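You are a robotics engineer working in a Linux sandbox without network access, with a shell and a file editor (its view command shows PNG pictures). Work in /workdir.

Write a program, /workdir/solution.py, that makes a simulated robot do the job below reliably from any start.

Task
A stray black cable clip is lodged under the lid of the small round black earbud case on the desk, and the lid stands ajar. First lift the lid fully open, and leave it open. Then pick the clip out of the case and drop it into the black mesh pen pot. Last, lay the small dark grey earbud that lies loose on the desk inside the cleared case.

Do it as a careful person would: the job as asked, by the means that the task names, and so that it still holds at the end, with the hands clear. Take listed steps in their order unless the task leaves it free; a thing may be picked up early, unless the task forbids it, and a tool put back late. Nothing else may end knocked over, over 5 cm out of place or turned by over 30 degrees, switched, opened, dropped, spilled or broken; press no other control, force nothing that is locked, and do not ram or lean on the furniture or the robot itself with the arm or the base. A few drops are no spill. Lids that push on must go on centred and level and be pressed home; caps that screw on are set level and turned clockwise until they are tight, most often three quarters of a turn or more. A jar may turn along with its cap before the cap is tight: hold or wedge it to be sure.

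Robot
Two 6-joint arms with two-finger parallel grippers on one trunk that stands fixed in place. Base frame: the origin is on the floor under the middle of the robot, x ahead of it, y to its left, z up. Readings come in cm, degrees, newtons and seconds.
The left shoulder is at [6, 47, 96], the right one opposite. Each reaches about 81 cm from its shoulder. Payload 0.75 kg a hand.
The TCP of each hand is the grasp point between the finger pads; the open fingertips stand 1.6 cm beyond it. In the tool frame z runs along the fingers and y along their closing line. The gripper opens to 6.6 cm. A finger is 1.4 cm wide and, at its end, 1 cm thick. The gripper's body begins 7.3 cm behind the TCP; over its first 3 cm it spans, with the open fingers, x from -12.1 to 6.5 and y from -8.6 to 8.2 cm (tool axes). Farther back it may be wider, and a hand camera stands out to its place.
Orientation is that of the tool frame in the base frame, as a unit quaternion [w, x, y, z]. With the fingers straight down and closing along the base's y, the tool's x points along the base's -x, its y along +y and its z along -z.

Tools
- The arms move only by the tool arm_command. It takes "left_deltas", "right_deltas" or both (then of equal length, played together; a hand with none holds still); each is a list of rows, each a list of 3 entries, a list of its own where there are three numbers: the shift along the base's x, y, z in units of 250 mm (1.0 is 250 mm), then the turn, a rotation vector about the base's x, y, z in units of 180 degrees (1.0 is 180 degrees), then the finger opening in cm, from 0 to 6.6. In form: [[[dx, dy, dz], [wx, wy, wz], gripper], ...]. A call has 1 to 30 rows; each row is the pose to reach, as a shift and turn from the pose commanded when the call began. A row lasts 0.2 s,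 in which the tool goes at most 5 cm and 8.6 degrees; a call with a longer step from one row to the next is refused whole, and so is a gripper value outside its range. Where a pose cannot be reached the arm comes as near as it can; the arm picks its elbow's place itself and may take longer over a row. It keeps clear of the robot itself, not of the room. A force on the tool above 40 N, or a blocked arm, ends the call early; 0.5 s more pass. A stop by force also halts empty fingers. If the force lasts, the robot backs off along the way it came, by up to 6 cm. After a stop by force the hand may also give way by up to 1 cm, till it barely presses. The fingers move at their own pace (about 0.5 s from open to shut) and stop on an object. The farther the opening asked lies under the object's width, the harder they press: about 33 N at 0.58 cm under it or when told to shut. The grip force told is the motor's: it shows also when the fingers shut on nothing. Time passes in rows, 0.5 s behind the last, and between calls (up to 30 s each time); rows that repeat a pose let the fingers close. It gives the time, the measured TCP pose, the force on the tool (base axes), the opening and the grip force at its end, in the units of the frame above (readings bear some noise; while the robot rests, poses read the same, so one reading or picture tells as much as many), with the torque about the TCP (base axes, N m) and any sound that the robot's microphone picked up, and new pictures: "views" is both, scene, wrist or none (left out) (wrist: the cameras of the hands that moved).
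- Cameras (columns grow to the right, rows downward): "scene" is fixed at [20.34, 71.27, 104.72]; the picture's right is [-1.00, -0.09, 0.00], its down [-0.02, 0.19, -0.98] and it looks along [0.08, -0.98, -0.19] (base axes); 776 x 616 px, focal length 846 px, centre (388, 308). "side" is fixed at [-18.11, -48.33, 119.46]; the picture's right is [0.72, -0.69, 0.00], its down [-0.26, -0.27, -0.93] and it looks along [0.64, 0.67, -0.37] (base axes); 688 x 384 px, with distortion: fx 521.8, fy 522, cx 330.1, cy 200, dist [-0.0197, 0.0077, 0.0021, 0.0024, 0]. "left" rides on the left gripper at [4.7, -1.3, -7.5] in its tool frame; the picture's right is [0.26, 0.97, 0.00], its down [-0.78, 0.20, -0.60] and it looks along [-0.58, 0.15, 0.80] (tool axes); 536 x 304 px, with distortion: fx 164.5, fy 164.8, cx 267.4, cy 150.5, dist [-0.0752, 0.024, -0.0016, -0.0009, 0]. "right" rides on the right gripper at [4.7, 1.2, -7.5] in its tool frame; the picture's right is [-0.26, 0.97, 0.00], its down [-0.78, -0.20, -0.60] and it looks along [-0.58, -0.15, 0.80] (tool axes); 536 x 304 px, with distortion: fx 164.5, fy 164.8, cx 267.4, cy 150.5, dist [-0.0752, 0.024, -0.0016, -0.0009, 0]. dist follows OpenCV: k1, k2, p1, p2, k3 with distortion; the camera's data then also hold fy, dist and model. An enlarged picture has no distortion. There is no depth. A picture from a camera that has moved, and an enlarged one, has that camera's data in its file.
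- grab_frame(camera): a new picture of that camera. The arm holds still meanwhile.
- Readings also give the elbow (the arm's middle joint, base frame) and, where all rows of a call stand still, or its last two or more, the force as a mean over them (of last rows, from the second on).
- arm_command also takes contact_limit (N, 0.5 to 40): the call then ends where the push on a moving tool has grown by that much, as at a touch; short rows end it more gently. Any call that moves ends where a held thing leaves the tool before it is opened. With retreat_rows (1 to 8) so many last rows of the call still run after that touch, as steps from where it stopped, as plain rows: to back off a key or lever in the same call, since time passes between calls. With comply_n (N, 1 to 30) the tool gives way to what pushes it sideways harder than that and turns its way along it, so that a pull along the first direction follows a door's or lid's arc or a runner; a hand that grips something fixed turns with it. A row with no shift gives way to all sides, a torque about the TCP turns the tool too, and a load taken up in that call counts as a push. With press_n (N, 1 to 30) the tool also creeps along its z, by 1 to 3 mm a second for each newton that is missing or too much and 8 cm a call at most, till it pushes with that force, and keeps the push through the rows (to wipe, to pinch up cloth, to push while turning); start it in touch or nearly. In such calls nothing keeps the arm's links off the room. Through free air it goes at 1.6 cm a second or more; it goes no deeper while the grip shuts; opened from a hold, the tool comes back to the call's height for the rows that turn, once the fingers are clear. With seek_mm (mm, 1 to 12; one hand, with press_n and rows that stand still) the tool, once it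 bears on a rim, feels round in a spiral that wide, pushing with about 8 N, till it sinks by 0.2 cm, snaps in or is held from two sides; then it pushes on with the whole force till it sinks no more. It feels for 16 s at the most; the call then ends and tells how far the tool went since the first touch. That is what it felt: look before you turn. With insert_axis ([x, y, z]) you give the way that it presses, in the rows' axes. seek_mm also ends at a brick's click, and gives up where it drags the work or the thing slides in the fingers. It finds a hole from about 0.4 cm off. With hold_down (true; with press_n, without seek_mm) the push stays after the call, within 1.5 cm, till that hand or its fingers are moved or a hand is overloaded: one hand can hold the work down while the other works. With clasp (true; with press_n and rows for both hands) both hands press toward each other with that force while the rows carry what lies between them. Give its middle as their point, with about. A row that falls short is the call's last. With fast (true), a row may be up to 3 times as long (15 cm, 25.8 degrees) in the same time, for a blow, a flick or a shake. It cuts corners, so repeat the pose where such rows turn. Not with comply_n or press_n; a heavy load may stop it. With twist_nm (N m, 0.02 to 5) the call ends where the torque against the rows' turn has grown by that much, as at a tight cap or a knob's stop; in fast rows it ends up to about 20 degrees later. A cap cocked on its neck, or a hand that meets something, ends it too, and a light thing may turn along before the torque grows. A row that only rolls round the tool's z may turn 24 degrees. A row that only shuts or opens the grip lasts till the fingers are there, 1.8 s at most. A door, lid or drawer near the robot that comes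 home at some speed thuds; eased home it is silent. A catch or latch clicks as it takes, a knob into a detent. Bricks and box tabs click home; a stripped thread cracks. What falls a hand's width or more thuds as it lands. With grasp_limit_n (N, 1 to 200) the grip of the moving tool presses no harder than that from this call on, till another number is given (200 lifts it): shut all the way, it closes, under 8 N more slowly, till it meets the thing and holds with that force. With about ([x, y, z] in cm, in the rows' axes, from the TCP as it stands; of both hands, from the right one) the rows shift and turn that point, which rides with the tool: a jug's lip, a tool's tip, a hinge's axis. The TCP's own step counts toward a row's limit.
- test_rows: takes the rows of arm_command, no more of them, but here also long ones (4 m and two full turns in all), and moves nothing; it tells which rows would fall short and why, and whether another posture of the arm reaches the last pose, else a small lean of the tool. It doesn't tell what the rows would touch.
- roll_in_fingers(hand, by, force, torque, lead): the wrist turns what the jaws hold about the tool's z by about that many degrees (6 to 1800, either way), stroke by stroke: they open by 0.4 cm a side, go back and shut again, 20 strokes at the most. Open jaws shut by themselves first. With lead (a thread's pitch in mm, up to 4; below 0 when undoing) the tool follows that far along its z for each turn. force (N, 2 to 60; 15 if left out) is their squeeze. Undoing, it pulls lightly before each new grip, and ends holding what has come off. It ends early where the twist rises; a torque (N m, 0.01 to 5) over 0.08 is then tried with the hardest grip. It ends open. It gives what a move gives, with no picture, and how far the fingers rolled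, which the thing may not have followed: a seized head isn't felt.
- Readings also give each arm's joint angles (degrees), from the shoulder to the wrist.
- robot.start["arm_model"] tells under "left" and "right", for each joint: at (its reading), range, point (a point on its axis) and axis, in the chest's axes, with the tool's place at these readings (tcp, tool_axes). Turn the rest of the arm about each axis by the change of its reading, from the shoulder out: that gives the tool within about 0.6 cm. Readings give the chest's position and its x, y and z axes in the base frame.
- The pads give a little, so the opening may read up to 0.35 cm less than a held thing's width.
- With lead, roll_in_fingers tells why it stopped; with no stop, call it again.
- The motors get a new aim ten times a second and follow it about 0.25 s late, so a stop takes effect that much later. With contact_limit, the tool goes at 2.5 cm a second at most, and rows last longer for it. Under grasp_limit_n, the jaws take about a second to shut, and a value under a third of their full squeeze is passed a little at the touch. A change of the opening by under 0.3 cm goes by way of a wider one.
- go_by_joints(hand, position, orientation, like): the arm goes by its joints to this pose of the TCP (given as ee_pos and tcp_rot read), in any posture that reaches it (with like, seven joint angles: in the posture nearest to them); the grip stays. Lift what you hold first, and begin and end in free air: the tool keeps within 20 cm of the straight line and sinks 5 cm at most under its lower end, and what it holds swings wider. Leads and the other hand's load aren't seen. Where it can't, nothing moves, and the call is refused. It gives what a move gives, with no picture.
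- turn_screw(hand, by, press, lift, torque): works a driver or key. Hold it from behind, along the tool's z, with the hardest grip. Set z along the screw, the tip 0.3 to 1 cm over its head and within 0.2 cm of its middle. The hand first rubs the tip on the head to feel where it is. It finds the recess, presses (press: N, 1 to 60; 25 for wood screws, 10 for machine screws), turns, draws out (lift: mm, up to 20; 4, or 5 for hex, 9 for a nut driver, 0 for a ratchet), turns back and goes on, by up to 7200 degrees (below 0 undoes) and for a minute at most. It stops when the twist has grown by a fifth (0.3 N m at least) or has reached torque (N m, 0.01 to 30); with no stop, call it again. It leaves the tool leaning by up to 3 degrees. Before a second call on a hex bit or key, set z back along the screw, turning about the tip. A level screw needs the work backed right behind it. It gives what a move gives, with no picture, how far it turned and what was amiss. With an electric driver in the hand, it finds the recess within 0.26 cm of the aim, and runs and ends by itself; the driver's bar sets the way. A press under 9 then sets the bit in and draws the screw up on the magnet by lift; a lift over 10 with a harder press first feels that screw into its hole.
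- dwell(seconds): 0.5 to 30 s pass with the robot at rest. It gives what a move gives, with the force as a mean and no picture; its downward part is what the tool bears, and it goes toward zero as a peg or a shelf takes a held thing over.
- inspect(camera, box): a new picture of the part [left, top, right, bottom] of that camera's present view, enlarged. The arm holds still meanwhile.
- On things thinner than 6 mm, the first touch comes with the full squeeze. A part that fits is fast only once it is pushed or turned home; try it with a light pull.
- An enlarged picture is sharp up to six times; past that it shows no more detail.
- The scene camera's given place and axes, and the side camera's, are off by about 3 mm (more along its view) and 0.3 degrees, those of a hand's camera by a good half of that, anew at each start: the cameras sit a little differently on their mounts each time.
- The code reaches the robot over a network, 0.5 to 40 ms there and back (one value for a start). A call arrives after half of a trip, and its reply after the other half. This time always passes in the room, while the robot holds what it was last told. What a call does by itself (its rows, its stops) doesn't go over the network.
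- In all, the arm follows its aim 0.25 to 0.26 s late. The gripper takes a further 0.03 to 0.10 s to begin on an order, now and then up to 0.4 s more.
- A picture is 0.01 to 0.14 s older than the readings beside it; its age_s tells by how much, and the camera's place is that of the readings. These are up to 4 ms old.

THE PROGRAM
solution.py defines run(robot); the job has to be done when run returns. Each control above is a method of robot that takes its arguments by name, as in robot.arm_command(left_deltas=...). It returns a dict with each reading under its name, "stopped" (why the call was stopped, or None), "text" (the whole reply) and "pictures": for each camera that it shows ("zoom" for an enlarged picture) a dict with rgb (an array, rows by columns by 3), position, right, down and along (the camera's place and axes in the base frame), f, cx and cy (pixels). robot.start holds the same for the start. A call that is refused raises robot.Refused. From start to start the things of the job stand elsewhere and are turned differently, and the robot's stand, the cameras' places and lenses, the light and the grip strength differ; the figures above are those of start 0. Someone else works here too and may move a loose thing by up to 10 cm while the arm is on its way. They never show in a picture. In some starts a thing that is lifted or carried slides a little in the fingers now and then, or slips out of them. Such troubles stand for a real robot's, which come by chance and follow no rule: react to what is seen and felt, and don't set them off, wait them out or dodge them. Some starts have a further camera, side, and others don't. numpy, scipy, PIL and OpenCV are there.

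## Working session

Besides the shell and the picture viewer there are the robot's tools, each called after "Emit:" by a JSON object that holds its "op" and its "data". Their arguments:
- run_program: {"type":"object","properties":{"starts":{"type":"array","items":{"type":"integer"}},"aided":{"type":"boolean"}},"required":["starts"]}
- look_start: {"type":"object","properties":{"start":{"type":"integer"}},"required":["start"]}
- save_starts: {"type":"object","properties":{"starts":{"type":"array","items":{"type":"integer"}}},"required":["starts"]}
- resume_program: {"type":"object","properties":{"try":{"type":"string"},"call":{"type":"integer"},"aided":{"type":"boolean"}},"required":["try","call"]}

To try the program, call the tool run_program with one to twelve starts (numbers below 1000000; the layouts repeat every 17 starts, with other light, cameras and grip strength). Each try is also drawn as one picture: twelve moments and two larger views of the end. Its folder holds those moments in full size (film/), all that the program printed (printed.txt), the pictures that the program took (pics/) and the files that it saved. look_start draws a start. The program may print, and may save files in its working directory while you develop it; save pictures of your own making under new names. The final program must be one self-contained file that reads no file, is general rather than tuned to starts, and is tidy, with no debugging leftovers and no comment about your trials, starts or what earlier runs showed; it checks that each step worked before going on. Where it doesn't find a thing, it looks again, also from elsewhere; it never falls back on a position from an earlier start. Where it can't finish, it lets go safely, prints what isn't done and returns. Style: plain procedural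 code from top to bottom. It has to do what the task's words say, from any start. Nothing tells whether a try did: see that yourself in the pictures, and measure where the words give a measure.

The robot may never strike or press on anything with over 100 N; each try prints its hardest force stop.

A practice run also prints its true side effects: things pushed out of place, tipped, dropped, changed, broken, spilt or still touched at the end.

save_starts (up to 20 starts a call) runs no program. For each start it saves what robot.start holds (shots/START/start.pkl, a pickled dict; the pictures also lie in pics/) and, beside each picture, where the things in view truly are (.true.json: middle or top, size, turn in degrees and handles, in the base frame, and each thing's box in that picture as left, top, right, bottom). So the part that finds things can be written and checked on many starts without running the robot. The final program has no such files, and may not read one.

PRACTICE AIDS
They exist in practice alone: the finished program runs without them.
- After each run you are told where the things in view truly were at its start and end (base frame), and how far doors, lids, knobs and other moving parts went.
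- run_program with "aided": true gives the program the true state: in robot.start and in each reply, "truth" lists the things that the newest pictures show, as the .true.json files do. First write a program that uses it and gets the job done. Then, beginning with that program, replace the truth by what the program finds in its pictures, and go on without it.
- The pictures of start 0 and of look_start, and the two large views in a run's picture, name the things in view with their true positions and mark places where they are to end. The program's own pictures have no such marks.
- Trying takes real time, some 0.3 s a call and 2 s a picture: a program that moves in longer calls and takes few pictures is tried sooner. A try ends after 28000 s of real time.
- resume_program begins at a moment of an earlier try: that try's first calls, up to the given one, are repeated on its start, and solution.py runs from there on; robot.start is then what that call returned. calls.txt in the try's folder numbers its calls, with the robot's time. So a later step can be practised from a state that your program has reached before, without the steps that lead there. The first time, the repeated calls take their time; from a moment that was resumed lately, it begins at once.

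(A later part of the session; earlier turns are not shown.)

```bash
cd /workdir; python3 summ.py 013 | cut -c1-220 | head -250
```

```text
##### runs/013_start14
[  3    6.0] == find pot case earbud
[ 30   40.5] == make_way
[ 30   40.5] == barred
[ 30   40.5] choose None
[ 30   40.5] choose ('cost 1.2 gap 2.34', ((3.42), [(-0.02), 0.0, 0.0, (3.42)]))
[ 30   40.5] == bare_spot
[ 32   49.0] -- bare_spot -> [42.9  17.96 75.3 ]
[ 32   49.0] == pick earbud
[ 32   49.0] choose ('cost 1.2 gap 2.34', ((3.42), [(-0.02), 0.0, 0.0, (3.42)]))
[ 42   65.0] grip 0 -> 1.94 14.7
[ 43   67.4] == lay
[ 43   67.4] choose ('cost 0.0 gap 1.39', (2.84, [0.0, 0.0, 0, 2.84]))
[ 47   75.7]    TRUTH moved left earbud [42.9, 18.0, 77.7] -> [42.8, 18.0, 76.7] yaw 1.0 1.0 tilt 0
[ 51   81.6] == locate earbud
[ 54   86.1] == find earbud
[ 56   86.1] == barred
[ 56   86.1] choose ('cost 0.9 gap 1.40', ((3.03), [(4.73), 0.0, 0.0, (3.03)]))
[ 56   86.1] choose ('cost 0.9 gap 1.40', ((3.03), [(4.73), 0.0, 0.0, (3.03)]))
[ 56   86.1] == push_lid
[ 56   86.1] choose ('cost 0.6 gap 1.84', (0, 0.0, 0.83))
[ 68  115.7] == locate clip
[ 72  118.6] spot case clip True 0.71 [40.11 25.94 76.1 ] -2 err [-0.59 -0.06] yaw -92.0
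[ 72  118.6] == pick clip
[ 72  118.6] choose ('cost 1.6 gap 0.75', ((2.35), [(1.53), 0.0, 0.0, (2.35)]))
[ 77  129.8] spot case clip True 0.69 [40.08 26.08 76.1 ] -2 err [-0.62  0.08] yaw -92.0
[ 80  132.3] spot case clip True 0.64 [40.11 26.06 76.1 ] -2 err [-0.59  0.06] yaw -92.0
[ 85  140.2] grip 0 -> 1.05 13.7
[ 86  142.6] == drop_in_pot
[ 89  153.0] choose ('cost 0.2 gap 1.00', (2.05, (-30, 0, 2, 0)))
[ 94  161.2]    TRUTH moved cable clip [35.2, 8.0, 83.1] -> [35.2, 8.4, 76.0] yaw 150.0 147.0 tilt 0
[ 96  163.3] == seen_in_pot
[100  168.5] spot pot clip True 0.60 [35.15  8.44 75.7 ] 57 err [-0.05  0.04] yaw 147.0
[100  168.5] == pick earbud
[100  168.5] choose ('cost 0.9 gap 1.42', ((3.02), [(4.73), 0.0, 0.0, (3.02)]))
[111  189.3] grip 0 -> 1.53 12.2
[112  191.7] == lay
[112  191.7] choose ('cost 0.5 gap 0.91', (2.43, [0.0, 0.0, 0, 2.43]))
[123  213.2] == locate earbud
[127  217.2] spot case earbud True 0.59 [40.54 25.67 76.1 ] -83 err [-0.46 -0.23] yaw 87.0
[128  219.9] real time 339 cpu 22
##### runs/013_start4
[  3    5.6] == find pot case earbud
[ 29   34.8] == make_way
[ 29   34.8] == barred
[ 29   34.8] choose None
[ 29   34.8] choose ('cost 1.5 gap 2.13', ((3.03), [(2.92), -0.13, 0.0, (3.03)]))
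[ 29   34.8] == bare_spot
[ 31   42.7] -- bare_spot -> [48.15 22.87 75.29]
[ 31   42.7] == pick earbud
[ 31   42.7] choose ('cost 1.5 gap 2.13', ((3.03), [(2.92), -0.13, 0.0, (3.03)]))
[ 43   69.6] grip 0 -> 1.55 15.3
[ 44   72.0] move True to [52.61 13.91 79.06] miss [-0.28  0.39 -0.61] rot 0.8 F [9.8, -6.6, -6.9] open 1.55 stretch 54.2
[ 44   72.0] == lay
[ 44   72.0] choose ('cost 0.3 gap 1.31', (2.45, [-0.78, -0.13, 0, 2.45]))
[ 49   89.7]    TRUTH moved left earbud [48.0, 23.0, 77.0] -> [47.7, 23.0, 76.3] yaw 44.0 44.0 tilt 1
[ 53   95.7] == locate earbud
[ 56  100.8] == find earbud
[ 58  100.8] == barred
[ 58  100.8] choose ('cost 0.6 gap 1.57', ((3.03), [(5.50), 0.0, 0.0, (3.03)]))
[ 58  100.8] choose ('cost 0.6 gap 1.15', ((3.03), [(5.50), 0.0, 0.0, (3.03)]))
[ 58  100.8] == push_lid
[ 58  100.8] choose ('cost 1.0 gap 1.05', (0, -0.17, 0.94))
[ 72  135.2] == locate clip
[ 76  138.2] spot case clip True 0.70 [45.14 14.67 76.1 ] -1 err [-0.36 -0.53] yaw -92.0
[ 76  138.2] == pick clip
[ 76  138.2] choose ('cost 1.9 gap 0.70', ((2.35), [(1.55), 0.0, 0.0, (2.35)]))
[ 81  149.4] spot case clip True 0.67 [45.01 14.91 76.1 ] -1 err [-0.49 -0.29] yaw -92.0
[ 84  151.9] spot case clip True 0.65 [45.   14.97 76.1 ] -1 err [-0.5  -0.23] yaw -92.0
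[ 89  160.0] grip 0 -> 1.04 15.3
[ 90  162.4] == drop_in_pot
[ 93  173.1] choose ('cost 1.4 gap 0.77', (2.04, (-30, 10, 2, 0)))
[ 98  181.3]    TRUTH moved cable clip [40.3, 3.6, 83.6] -> [39.9, 3.8, 76.0] yaw 149.0 149.0 tilt 0
[100  183.5] == seen_in_pot
[105  193.7] spot pot clip True 0.62 [39.88  3.97 75.7 ] 59 err [-0.02  0.17] yaw 149.0
[105  193.7] == pick earbud
[105  193.7] choose ('cost 0.7 gap 1.57', ((3.02), [(5.49), 0.13, 0.0, (3.02)]))
[116  215.3] grip 0 -> 1.54 15.6
[117  217.6] == lay
[117  217.6] choose ('cost 1.8 gap 0.78', (2.44, [0.52, 0.27, 0, 2.44]))
[122  228.0] == lay
[122  228.0] choose ('cost 1.8 gap 0.78', (2.44, [0.52, 0.27, 0, 2.44]))
[125  231.2] == lay
[125  231.2] choose ('cost 1.8 gap 0.78', (2.44, [0.52, 0.27, 0, 2.44]))
[129  238.1] == lay
[129  238.1] choose ('cost 1.8 gap 0.78', (2.44, [0.52, 0.27, 0, 2.44]))
[132  241.6] == lay
[132  241.6] choose ('cost 1.8 gap 0.78', (2.44, [0.52, 0.27, 0, 2.44]))
[135  245.7] == lay
[135  245.7] choose ('cost 1.8 gap 0.78', (2.44, [0.52, 0.27, 0, 2.44]))
[139  252.6] == lay
[139  252.6] choose ('cost 1.8 gap 0.78', (2.44, [0.52, 0.27, 0, 2.44]))
[143  258.7] == lay
[143  258.7] choose ('cost 1.8 gap 0.78', (2.44, [0.52, 0.27, 0, 2.44]))
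[147  264.8] == lay
[147  264.8] choose ('cost 1.8 gap 0.78', (2.44, [0.52, 0.27, 0, 2.44]))
[151  271.2] == lay
[151  271.2] choose ('cost 1.8 gap 0.78', (2.44, [0.52, 0.27, 0, 2.44]))
[154  274.8] == lay
[154  274.8] choose ('cost 0.2 gap 1.23', (2.44, [-0.52, 0.13, 0, 2.44]))
[158  288.6]    TRUTH moved left earbud [48.7, 23.8, 77.6] -> [48.8, 23.7, 76.5] yaw 58.0 59.0 tilt 0
[163  298.3] real time 490 cpu 45
##### runs/013_start7
[  3    5.8] == find pot case earbud
[ 30   40.2]    TRUTH moved pen pot [45.9, 7.6, 80.2] -> [49.9, -1.0, 80.2] yaw 3.0 5.0 tilt 0
[ 34   40.2] == make_way
[ 34   40.2] == barred
[ 34   40.2] choose None
[ 34   40.2] choose ('cost 13.1 gap 0.18', ((3.55), [(4.95), 0.83, 0.0, (3.55)]))
[ 34   40.2] == bare_spot
[ 36   48.9] -- bare_spot -> [48.41 24.9  75.3 ]
[ 36   48.9] == pick earbud
[ 36   48.9] choose ('cost 13.1 gap 0.18', ((3.55), [(4.95), 0.83, 0.0, (3.55)]))
[ 43   66.1] move True to [53.96 14.27 80.4 ] miss [-0.06  0.02 -0.61] rot 0.7 F [16.1, -5.8, -10.4] open 3.6 stretch 47.4
[ 43   66.1] == locate earbud
[ 47   76.5] == find earbud
[ 49   76.5] == barred
[ 49   76.5] choose None
[ 49   76.5] choose None
[ 49   76.5] == push_lid
[ 49   76.5] choose ('cost 0.2 gap 1.51', (0, -0.17, 0.94))
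[ 63  113.0] == locate clip
[ 67  115.9] spot case clip True 0.70 [45.13 16.89 76.1 ] -3 err [-0.57 -0.51] yaw -94.0
[ 67  115.9] == pick clip
[ 67  115.9] choose ('cost 2.0 gap 0.68', ((2.35), [(4.65), 0.0, 0.0, (2.35)]))
[ 72  125.5] spot case clip True 0.66 [45.01 16.74 76.1 ] -3 err [-0.69 -0.66] yaw -94.0
[ 75  128.0] spot case clip True 0.65 [45.03 16.72 76.1 ] -3 err [-0.67 -0.68] yaw -94.0
[ 80  136.2] grip 0 -> 1.02 14.1
[ 81  138.7] == drop_in_pot
[ 83  145.4] measure pot no score -0.23 q 0.00 misfit -1/96 at [46.01  7.47]
[ 85  145.4] == drop_in_pot
[ 87  148.8] choose ('cost 3.0 gap 1.10', (2.02, (-30, 30, 0.5, 0)))
[ 92  158.1]    TRUTH moved cable clip [49.6, -0.6, 84.7] -> [50.8, -2.8, 76.0] yaw -31.0 154.0 tilt 0
[ 93  160.2] move True to [46.39  1.07 91.53] miss [-0.2  -0.09 -0.58] rot 1.0 F [15.8, -19.4, -2.0] open 2.02 stretch 53.1
[ 94  160.2] == seen_in_pot
[ 99  175.1] spot pot clip True 0.58 [50.35 -2.56 75.7 ] 64 err [-0.45  0.24] yaw 154.0
[ 99  175.1] == pick earbud
[ 99  175.1] choose ('cost 5.6 gap 0.53', ((3.42), [(8.58), -0.27, 0.0, (3.42)]))
[110  195.4] grip 0 -> 1.92 13.6
[111  197.7] == lay
[111  197.7] choose ('cost 1.6 gap 0.81', (2.82, [-2.35, -0.27, 0, 2.82]))
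[124  234.1] == locate earbud
[129  246.1] spot case earbud True 0.62 [44.52 16.84 76.1 ] 46 err [-1.18 -0.16] yaw -137.0
[130  248.9] real time 378 cpu 28
```

```bash
cd /workdir; sed -n 1,520p main.py
```

```text
"""Lift the earbud case's lid, drop the stray clip into the pen pot, lay the earbud in the case.

Lengths are in cm. A pose is (the point between the fingertips, the tool's rotation matrix).
The hand's camera finds each thing by its outline. Every such measurement also corrects the
model of the arm, whose readings are some degrees off (an iterated Kalman filter).
"""
from contextlib import suppress
from itertools import product
from types import SimpleNamespace

import cv2
import numpy as np
from scipy.spatial.transform import Rotation

DEG = np.pi / 180
UP = np.array([0.0, 0.0, 1.0])
DOWNWARD = np.diag([-1.0, 1.0, -1.0])

# The workplace and the shapes of the things.
DESK = 75.3
WORK_AREA = ((24, 64), (-26, 42))
SEARCH_PLACES = ((40, 10), (52, 8), (32, 4), (42, -12), (44, 28), (54, 20), (31, 24), (54, -8))
CASE_FLOOR = DESK + 0.8
CASE_RADIUS, CASE_HEIGHT = 3.49, 1.24
HINGE = np.array([3.4, 0.0, 1.3])
LID_PROFILE = ((3.48, 0), (3.29, 0.68), (2.9, 0.98), (2, 1.38), (1, 1.56), (0, 1.64))
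LID_OPEN = 100 * DEG
POT_RADIUS, POT_HEIGHT = 4.08, 9.8
HOLLOW = {"case": (2.65, 0.8, CASE_HEIGHT), "pot": (3.35, 0.4, POT_HEIGHT)}  # clear radius, floor, mouth
SIZE = {"clip": (1.1, 3.0, 0.6), "earbud": (1.6, 2.0, 0.7)}

# The arm and the hand. A finger's section is (distance from its tip, x from, x to, y from, y to).
MOVING_JOINTS = [0, 1, 3, 4, 5, 6]
SAG_PER_CM = np.array([0, 0.029, 0.016, 0.05, 0.038, 0]) * DEG
DEAD_BAND = np.array([0.18, 0.4, 0.2, 0.12, 0.14, 0.19]) * DEG
NEGLIGIBLE = np.array([0.1, 0.08, 0.18, 0.25, 0.25, 0.4]) * DEG
TIP, WRIST = 1.6, 21.6
FINGER = np.array([(0, -0.52, 0.52, -0.03, 0.04), (2.5, -1.44, 0.97, 0.2, 1.25),
                   (4.7, -2.5, 1.6, 0.4, 2.3), (6.1, -3.4, 2.5, 0.5, 2.5), (8.6, -2.9, 1.8, 0.5, 2.5)])

# Where the filter's state keeps what. A thing is (x, y, z, yaw, tilt of it or its lid, swell of its outline).
OFFSETS, SHIFT, LEAN, MOUNT = slice(0, 6), slice(6, 9), slice(9, 12), slice(12, 15)
SLOT = {name: slice(15 + 6 * i, 21 + 6 * i) for i, name in enumerate(("case", "pot", "earbud", "clip"))}
UNKNOWN = np.array([5, 5, 0.02, 1, 0.4, 0.015])

# The cost from which on a pose is too cramped or too far off to try.
HOPELESS = 16

job = SimpleNamespace()


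# ---------------------------------------------------------------- geometry

def turn(vector):
    return cv2.Rodrigues(np.array(vector, float))[0]


def turn_of(matrix):
    return cv2.Rodrigues(matrix)[0].ravel()


def aim(yaw, pitch, side=0.0):
    """The tool's rotation: fingers down, tipped forward by pitch and sideways by side, then turned."""
    return turn([0, 0, yaw]) @ turn([side, 0, 0]) @ turn([0, -pitch, 0]) @ DOWNWARD


def backed(pose, distance):
    return pose[0] - distance * pose[1][:, 2], pose[1]


def lathe(profile, count=48):
    angles = np.linspace(0, 2 * np.pi, count, endpoint=False)
    return np.vstack([np.c_[r * np.cos(angles), r * np.sin(angles), np.full(count, h)] for r, h in profile])


def pebble(half, roundness):
    """A box with rounded edges, as points on its surface."""
    ball = lathe([(np.cos(a), np.sin(a)) for a in np.linspace(-1.5, 1.5, 11)], 40)
    return np.sign(ball) * np.abs(ball) ** roundness * half


def block(*spans, gap=1.5):
    return np.array(list(product(*(np.linspace(a, b, int((b - a) / gap) + 2) for a, b in spans))))


RIM = lathe([(CASE_RADIUS, CASE_HEIGHT)])
LID = lathe(LID_PROFILE) - [HINGE[0], 0, 0]
POT = [lathe([(4.02, 0), (4.02, 1.1)]), lathe([(3.9, 9.13), (POT_RADIUS, 9.3), (POT_RADIUS, 9.6), (3.9, POT_HEIGHT)])]
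EARBUD = pebble([0.89, 1.09, 0.42], 0.61) + [0, 0, 0.4]
CLIP = pebble([0.55, 1.5, 0.3], 0.25)


def solids(name, thing):
    """The convex parts of a thing, as points in the base frame."""
    tilt = turn([0, thing[4], 0])
    if name == "case":
        parts = [RIM, HINGE + LID @ tilt.T]
    elif name == "clip":
        rolled = CLIP @ tilt.T
        parts = [rolled - rolled[:, 2].min() * UP]
    else:
        parts = POT if name == "pot" else [EARBUD]
    return [thing[:3] + part @ turn(thing[3] * UP).T for part in parts]


def fingers(opening, stations):
    """Both fingers' corners at these distances from their tips, in the tool frame."""
    sections = zip(stations, *(np.interp(stations, FINGER[:, 0], column) for column in FINGER.T[1:]))
    one = np.array([(x, y + opening / 2, -s) for s, *ends in sections for x in ends[:2] for y in ends[2:]])
    return [one, one * [1, -1, 1]]


def where(name):
    return job.belief[SLOT[name]].copy()


# ---------------------------------------------------------------- the arm's model

def forward(angles, belief=None):
    """Pose and Jacobian at these joint readings: as read, or as they truly are by a belief."""
    if belief is not None:
        place, axes, jacobian = forward(angles + belief[OFFSETS])
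        lean = turn(belief[LEAN])
        return job.shoulder + lean @ (place - job.shoulder) + belief[SHIFT], lean @ axes, jacobian
    axes, shift, points, directions = np.eye(3), np.zeros(3), [], []
    for point, axis, angle in zip(job.points, job.axes, angles - job.rest):
        points.append(axes @ point + shift)
        directions.append(axes @ axis)
        axes = axes @ turn(axis * angle)
        shift = points[-1] - axes @ point
    place, directions = axes @ job.rest_pose[0] + shift, np.array(directions)
    return place, axes @ job.rest_pose[1], np.c_[np.cross(directions, place - np.array(points)), directions].T


def inverse(pose, angles, belief=None):
    """The joint readings near these that give the pose, or None."""
    for _ in range(40):
        place, axes, jacobian = forward(angles, belief)
        error = np.r_[pose[0] - place, turn_of(pose[1] @ axes.T)]
        if np.abs(error * [1, 1, 1, 20, 20, 20]).max() < 0.003:
            return angles
        step = np.linalg.lstsq(jacobian, error, rcond=None)[0]
        angles = angles + step * min(1, 0.4 / np.abs(step).max())
    return None


def comfortable(angles):
    """Whether the joints keep off their limits and the wrist off its stretched position."""
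    return angles is not None and angles[4] > 15 * DEG and np.all(
        (angles > job.limits[:, 0] + 5 * DEG) & (angles < job.limits[:, 1] - 5 * DEG))


def posture(pose):
    angles = inverse(pose, job.rest, job.belief)
    if angles is not None and angles[4] < 0:
        angles = inverse(pose, angles * [1, 1, 1, 1, -1, 1] + [0, 0, 0, np.pi, 0, np.pi], job.belief)
    return None if angles is None else (angles + np.pi) % (2 * np.pi) - np.pi


def stretch(pose):
    return np.linalg.norm(backed(pose, WRIST)[0] - job.shoulder)


def pose_now():
    return forward(job.angles, job.belief)[:2]


def pose_read(reply, hand):
    axes = Rotation.from_quat(np.roll(reply[hand + "_tcp_rot"], -1)).as_matrix()
    return np.array(reply[hand + "_ee_pos"]) + TIP * axes[:, 2], axes


def camera_read(picture):
    axes = Rotation.from_matrix(np.c_[picture["right"], picture["down"], picture["along"]]).as_matrix()
    return np.array(picture["position"]), axes


def note(reply):
    """Take over the joint readings, refined by the finer reading of the hand's place."""
    angles = np.radians(reply[job.hand + "_joint angles"])[MOVING_JOINTS]
    place, _, jacobian = forward(angles)
    job.angles = angles + np.linalg.pinv(jacobian[:3]) @ (pose_read(reply, job.hand)[0] - place)
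    job.opening = reply[job.hand + "_opening"]


def take_arm(hand):
    """Work with this arm from now on, knowing nothing yet of its errors or of the things."""
    start = job.robot.start
    model, chest, frame = start["arm_model"][hand], np.array(start["chest position"]), np.array(start["chest axes"])
    job.hand, job.grip, job.known = hand, 6.6, set()
    job.rest, job.limits = np.radians(model["at"])[MOVING_JOINTS], np.radians(model["range"])[MOVING_JOINTS]
    job.points = np.array(model["point"])[MOVING_JOINTS] @ frame + chest
    job.axes = np.array(model["axis"])[MOVING_JOINTS] @ frame
    job.axes /= np.linalg.norm(job.axes, axis=1)[:, None]
    job.shoulder = job.points[1]
    axes = Rotation.from_matrix((np.array(model["tool_axes"]) @ frame).T).as_matrix()
    job.rest_pose = np.array(model["tcp"]) @ frame + chest + TIP * axes[:, 2], axes
    lens, view = camera_read(start["pictures"][hand])
    job.lens, job.view, job.optics = axes.T @ (lens - job.rest_pose[0]), axes.T @ view, start["pictures"][hand]
    job.body = np.vstack([block((-3, 2.4), (-8.2, 8.2), (-11.6, -8.6)), block((-12, -3), (-2.4, 2.4), (-15.5, -10.6)),
                          block((2.5, 6.6), job.lens[1] + np.array([-1.3, 1.3]), (-11, -8.5)),
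                          block((-3.3, 3.3), (-3.3, 3.3), (-25, -12), gap=2.5)])

    job.belief = np.zeros(SLOT["clip"].stop)
    job.belief[MOUNT] = -0.35, 0, -0.05
    job.belief[SLOT["case"]][4] = 25 * DEG
    spread = np.diag(np.r_[np.array([1, 1, 1.5, 3.5, 3.5, 3.5]) * DEG, [1] * 3, [1 * DEG] * 3, [0.18] * 3,
                           np.tile(UNKNOWN, len(SLOT))] ** 2)
    slope = slopes(lambda belief: forward(job.rest, belief)[0], job.belief, range(MOUNT.start))
    job.spread = np.linalg.inv(np.linalg.inv(spread) + slope.T @ slope / 0.4 ** 2)
    job.slack = np.zeros(6)
    note(job.robot.dwell(seconds=0.5))
    job.seen_at = job.angles


# ---------------------------------------------------------------- moving

def row(start, pose, grip):
    """One row of arm_command, which moves the TCP rather than the fingertips."""
    shift = backed(pose, TIP)[0] - backed(start, TIP)[0]
    return [(shift / 25).tolist(), (turn_of(pose[1] @ start[1].T) / np.pi).tolist(), float(grip)]


def command(rows, **options):
    reply = job.robot.arm_command(**{job.hand + "_deltas": rows}, **options)
    note(reply)
    return reply


def softness(angles):
    """How far each joint sags under the hand's weight, and its dead band to either side."""
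    _, axes, jacobian = forward(angles)
    sag = SAG_PER_CM * (jacobian[2] + np.cross(jacobian[3:].T, -14 * axes[:, 2])[:, 2])
    return sag, DEAD_BAND + np.abs(sag) / 2


def commanded(angles, slack):
    """The pose to ask for so that the joints come to these readings; slack is -1 to 1 in the dead band."""
    sag, band = softness(angles)
    return forward(angles + sag + slack * band)


def follow(route):
    """Run along joint readings. A joint that turns back is first led through its dead band."""
    route = route + route[-1:]
    for first in range(0, len(route), 30):
        start, rows = commanded(job.angles, job.slack), []
        slack, anchor, taut_from, way = job.slack, job.angles, job.angles, np.zeros(6)
        for angles in route[first:first + 30]:
            moving = np.abs(angles - anchor) > NEGLIGIBLE
            new_way = np.where(moving, np.sign(angles - anchor), way)
            taut_from = np.where(new_way != way, anchor + (0.12 * new_way - 3 * way) * DEG, taut_from)
            anchor, way = np.where(moving, angles, anchor), new_way
            slack = np.where(way != 0, way * np.maximum(way * slack, 0.8), slack)
            rows.append(row(start, commanded(angles, slack), job.grip))
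        reply = command(rows)
        slack = np.clip(slack + (angles - job.angles) / softness(angles)[1], -1, 1)
        job.slack = np.where(way * (job.angles - taut_from) > 0, way, slack)
        if reply["stopped"]:
            return False
    return True


def eased(count):
    """Shares of a way that start and end slowly; no step is longer than 1 / count."""
    return (1 - np.cos(np.linspace(0, np.pi, int(count * np.pi / 2) + 2)[1:])) / 2


def trace(angles, poses):
    """Joint readings that lead on from these through the poses, or None."""
    route = [angles]
    for pose in poses:
        route.append(inverse(pose, route[-1], job.belief))
        if route[-1] is None:
            return None
    return route[1:]


def straight(angles, goal, pace=2.0):
    place, axes, _ = forward(angles, job.belief)
    shift, spin = goal[0] - place, turn_of(goal[1] @ axes.T)
    shares = eased(max(np.linalg.norm(shift) / pace, np.linalg.norm(spin) / (4 * DEG)))
    return trace(angles, [(place + share * shift, turn(share * spin) @ axes) for share in shares])


def swing(start, end):
    """Joint readings that change evenly from one posture to another."""
    poses = [forward(angles) for angles in np.linspace(start, end, 9)]
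    count = 8 * max(max(np.linalg.norm(a[0] - b[0]) / 2.2, np.linalg.norm(turn_of(a[1] @ b[1].T)) / (4.5 * DEG))
                    for a, b in zip(poses, poses[1:]))
    return [start + share * (end - start) for share in eased(count)]


def move(goal, pace=2.0):
    route = straight(job.angles, goal, pace)
    return route is not None and follow(route)


def set_grip(opening, force=200):
    job.grip = opening
    command([[[0, 0, 0], [0, 0, 0], float(opening)]] * 3, grasp_limit_n=force)


def park(hand):
    """Take an idle hand aside, in front of its own shoulder."""
    here = pose_read(job.robot.dwell(seconds=0.5), hand)
    shift = np.array([24, 40 if hand == "left" else -40, DESK + 32]) - here[0]
    rows = [row(here, (here[0] + share * shift, here[1]), 6.6) for share in eased(np.linalg.norm(shift) / 4)]
    job.robot.arm_command(**{hand + "_deltas": rows})


# ---------------------------------------------------------------- keeping clear

def clearance(pose, opening, touching=()):
    """The hand's least distance from anything; the fingers may touch what is named."""
    tips = np.vstack(fingers(opening, np.arange(0, 8.7, 0.6)))
    tips = np.vstack([tips, (tips + np.roll(tips, 2, axis=0)) / 2])
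    points = pose[0] + np.vstack([tips, job.body]) @ pose[1].T
    x, y, z = points.T
    gaps = {"desk": z - DESK, "shelf": np.maximum(62.5 - x, 83 - z), "stand": np.maximum(x - 20.5, z - 83.5),
            "laptop": np.maximum(41 - y, np.minimum(z - DESK - 2, 50 - x))}
    if "pot" in job.known:
        off = np.hypot(*(points[:, :2] - where("pot")[:2]).T) - POT_RADIUS
        gaps["pot"] = np.maximum(off, z - DESK - POT_HEIGHT)
        gaps["pot wall"] = np.maximum(np.abs(off + 0.2) - 0.2, z - DESK - POT_HEIGHT)
    if "case" in job.known:
        case = where("case")
        local = (points - case[:3]) @ turn(case[3] * UP)
        off = np.hypot(*local.T[:2]) - CASE_RADIUS
        gaps["case"] = np.maximum(off, local[:, 2] - CASE_HEIGHT)
        gaps["rim"] = np.maximum(np.abs(off + 0.2) - 0.2, local[:, 2] - CASE_HEIGHT)
        local = (local - HINGE) @ turn([0, case[4], 0]) + [HINGE[0], 0, 0]
        dome = np.linalg.norm(local + 5.06 * UP, axis=1) - 6.7
        gaps["lid"] = np.maximum.reduce([np.hypot(*local.T[:2]) - CASE_RADIUS, -local[:, 2], dome])
    return min(gap[len(tips) if name in touching else 0:].min() for name, gap in gaps.items())


def choose(options, touching=(), room=1.5):
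    """Of (cost, poses, opening, ...), the one that best keeps clear and in easy reach, or None."""
    costs = [cost + max(0, max(map(stretch, poses)) - 54) ** 2 / 6 for cost, poses, *_ in options]
    best, least = None, HOPELESS
    for index in np.argsort(costs):
        if costs[index] >= least:
            break
        poses, opening = options[index][1:3]
        gap = min(clearance(pose, opening, touching) for pose in poses)
        cost = costs[index] + 8 * max(0, 1 - gap / room) ** 2
        if gap > 0.15 and cost < least and all(comfortable(posture(pose)) for pose in poses):
            best, least = (cost, *options[index][1:]), cost
    return best


def raised(pose, level):
    way = UP - pose[1][:, 2]
    return pose[0] + way / way[2] * max(0, DESK + level - pose[0][2]), pose[1]


def travel(goal, lowest=0):
    """Go to a pose through free air, by the lowest way that keeps clear."""
    opening = max(job.grip, job.opening)
    wanted = min(2, clearance(pose_now(), opening) - 0.1, clearance(goal, opening) - 0.1)
    best, widest = None, min(wanted, 0.5) - 0.01
    for level in np.unique(np.maximum(lowest, (0, 6, 10, 14, 18, 23))):
        rise, over = straight(job.angles, raised(pose_now(), level)), posture(raised(goal, level))
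        sink = straight(over, goal) if comfortable(over) else None
        if rise and sink:
            route = rise + swing(rise[-1], over) + sink
            gap = min(clearance(forward(angles, job.belief), opening) for angles in route)
            if gap > widest:
                best, widest = route, gap
            if gap >= wanted:
                break
    return best is not None and follow(best)


# ---------------------------------------------------------------- seeing

def camera(angles, belief):
    place, axes, _ = forward(angles, belief)
    return place + axes @ (job.lens + belief[MOUNT]), axes @ job.view


def pixels(picture, points):
    """Where points in the camera's frame show in a picture."""
    flat = points[..., :2] / np.maximum(points[..., 2:], 0.5)
    if picture.get("dist") is not None:
        square = np.sum(flat ** 2, axis=-1, keepdims=True)
        flat = flat * (1 + picture["dist"][0] * square + picture["dist"][1] * square ** 2)
    return flat * [picture["f"], picture.get("fy") or picture["f"]] + [picture["cx"], picture["cy"]]


def woodness(colour):
    """How much warmer than grey a colour is: the desk is, the things and the fingers are not."""
    return (colour[..., 0] - colour[..., 2]) / (colour.sum(axis=-1) + 15)


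def seen_fingers(opening, stations, belief):
    return [(part - job.lens - belief[MOUNT]) @ job.view for part in fingers(opening, stations)]


def unhidden(picture):
    """1 where the fingers leave a picture free, else 0."""
    free = np.ones(picture["rgb"].shape[:2], np.uint8)
    for stations in ((0, 4), (4, 6.1, 7)):
        for part in seen_fingers(job.opening, stations, job.belief):
            cv2.fillConvexPoly(free, cv2.convexHull(pixels(picture, part).astype(np.int32)), 0)
    return (cv2.distanceTransform(free, cv2.DIST_L2, 3) > picture["f"] / 100).astype(np.float32)


def photograph(points=None, margin=0.0):
    """A picture from the hand: all of its view, or enlarged round these points in its frame."""
    if points is None:
        picture = dict(job.robot.grab_frame(camera=job.hand)["pictures"][job.hand])
    else:
        spots, size = pixels(job.optics, points), np.array(job.optics["rgb"].shape[1::-1])
        half = np.ptp(spots, axis=0) / 2 + margin * job.optics["f"] / points[:, 2].mean()
        half = size * np.clip(max(half / size), 1 / 12, 1 / 2)
        middle = np.clip((spots.min(axis=0) + spots.max(axis=0)) / 2, half, size - half)
        box = np.r_[middle - half, middle + half].round().astype(int).tolist()
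        picture = dict(job.robot.inspect(camera=job.hand, box=box)["pictures"]["zoom"])
    lens, view = camera_read(picture)
    axes = view @ job.view.T
    angles = inverse((lens - axes @ job.lens, axes), job.angles)
    picture["angles"] = job.angles if angles is None else angles
    picture["colour"] = cv2.GaussianBlur(picture["rgb"].astype(np.float32), (0, 0), 0.8)
    picture["free"] = unhidden(picture)

    moved = np.abs(picture["angles"] - job.seen_at).sum()
    drift = np.r_[[(0.2 * DEG) ** 2] * 6, [0.08 ** 2] * 3, np.zeros(len(job.belief) - 9)]
    job.spread, job.seen_at = job.spread + np.diag(drift * (moved + 0.03)), picture["angles"]
    return picture


def sample(image, spots, outside=0.0):
    spots = spots.astype(np.float32)
    return cv2.remap(image, spots, None, cv2.INTER_LINEAR, borderMode=cv2.BORDER_CONSTANT, borderValue=outside)


def outline(picture, parts, count):
    """Points on the silhouette of convex parts in the camera's frame.

    Gives for each the indices of the two corners that it lies between, its share of the way from
    one to the other, its pixel and the outward normal there.
    """
    hulls, first = [], 0
    for part in parts:
        spots = pixels(picture, part)
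        corners = cv2.convexHull(spots.astype(np.float32), returnPoints=False)[:, 0]
        sides = np.roll(spots[corners], -1, axis=0) - spots[corners]
        lengths = np.linalg.norm(sides, axis=1) + 1e-9
        hulls.append((corners + first, spots[corners], sides, lengths, sides[:, ::-1] * [1, -1] / lengths[:, None]))
        first += len(part)
    found = []
    for corners, spots, sides, lengths, normals in hulls:
        ends, along = np.cumsum(lengths), (np.arange(count) + 0.5) / count * lengths.sum()
        side = np.searchsorted(ends, along)
        share = 1 - (ends[side] - along) / lengths[side]
        at = spots[side] + share[:, None] * sides[side]
        keep = np.ones(count, bool)
        for other in hulls:
            if other[0] is not corners:
                keep &= np.sum((at[:, None] - other[1]) * other[4], axis=2).max(axis=1) > 0
        pairs = np.c_[corners[side], np.roll(corners, -1)[side]]
        found.append([values[keep] for values in (pairs, share, at, normals[side])])
    return [np.concatenate(values) for values in zip(*found)]


def variants(name, coarse):
    """The (yaw, tilt) that a thing may have, each with a small handicap for being unexpected."""
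    yaw, tilt = where(name)[3:5]
    if name == "pot":
        return [(0, 0, 0)]
    if name == "case":
        turns = (0, -45, 45) if coarse else range(-180, 180, 15)
        return [(yaw + by * DEG, lid, 0.06 * (by != 0) + 0.0003 * abs(by) + 0.05 * (lid != tilt))
                for by in turns for lid in {tilt, 25 * DEG, 50 * DEG, 75 * DEG, LID_OPEN}]
    return [(yaw + by * DEG, roll * DEG, 0) for by in range(0, 180, 45 if coarse else 15)
            for roll in ((0, 90) if name == "clip" else (0,))]


def matches(name, picture, centres, span, step, shapes):
    """Try a thing's outline on a grid round each centre; gives (score, thing), the best first."""
    lens, view = camera(picture["angles"], job.belief)
    shifts = block((-span, span), (-span, span), (0, 0), gap=step)[::2]
    wood, light = woodness(picture["colour"]), picture["colour"].sum(axis=2)
    glare = np.clip(light / np.percentile(light[wood >= np.percentile(wood, 70)], 80) - 1.3, -1, 0.25)
    wood = np.where(picture["free"] > 0, np.maximum(wood, glare), np.nan).astype(np.float32)
    found = []
    for centre in centres:
        middle = (centre + (0.4 if name in SIZE else 3) * UP - lens) @ view
        spots = pixels(picture, middle + shifts @ view)
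        if middle[2] < 5 or not sample(picture["free"], spots[None]).any():
            continue
        moves, best = (spots - pixels(picture, middle))[:, None], (-np.inf, None)
        for yaw, tilt, handicap in shapes:
            thing = np.r_[centre, yaw, tilt, 0]
            _, _, at, normals = outline(picture, [(part - lens) @ view for part in solids(name, thing)], 32)
            reach = normals * max(1.5, 0.8 * step * picture["f"] / middle[2])
            contrast = sample(wood, at + moves + reach, np.nan) - sample(wood, at + moves - reach, np.nan)
            scores = np.nansum(np.clip(contrast / 0.12, -0.5, 1) - 0.35, axis=1) / 32 - handicap
            if scores.max() > best[0]:
                best = scores.max(), thing + np.r_[shifts[scores.argmax()], 0, 0, 0]
        found.append(best)
    return sorted(found, key=lambda match: -match[0])


def edges(picture, at, normals, reach):
    """The step from grey to wood along each normal: its pixel, and whether there is a sharp one."""
    steps, window = np.arange(-reach - 4, reach + 5), np.arange(-3, 4)
    spots = at[:, None] + steps[:, None] * normals[:, None]
    colour = sum(sample(picture["colour"], spots + k * normals[:, None, ::-1] * [1, -1]) for k in (-1, 0, 1)) / 3
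    middles = np.arange(4, len(steps) - 4)
    rises = woodness(colour)[:, middles[:, None] + window] @ (np.sign(window) / 3)
    rises *= sample(picture["free"], spots)[:, middles[:, None] + window].min(axis=2) > 0.99
    best = np.argmax(rises * (1 - 0.3 * (steps[middles] / reach) ** 2), axis=1)
    rays = np.arange(len(at))
    warmth = colour[rays[:, None], middles[best][:, None] + window] @ [1, 0, -1]
    share = np.clip((warmth - warmth[:, :1]) / np.maximum(warmth[:, -1:] - warmth[:, :1], 1), 0, 1)
    return at + (steps[middles[best]] + 3.5 - share.sum(axis=1))[:, None] * normals, rises[rays, best] > 0.04
```

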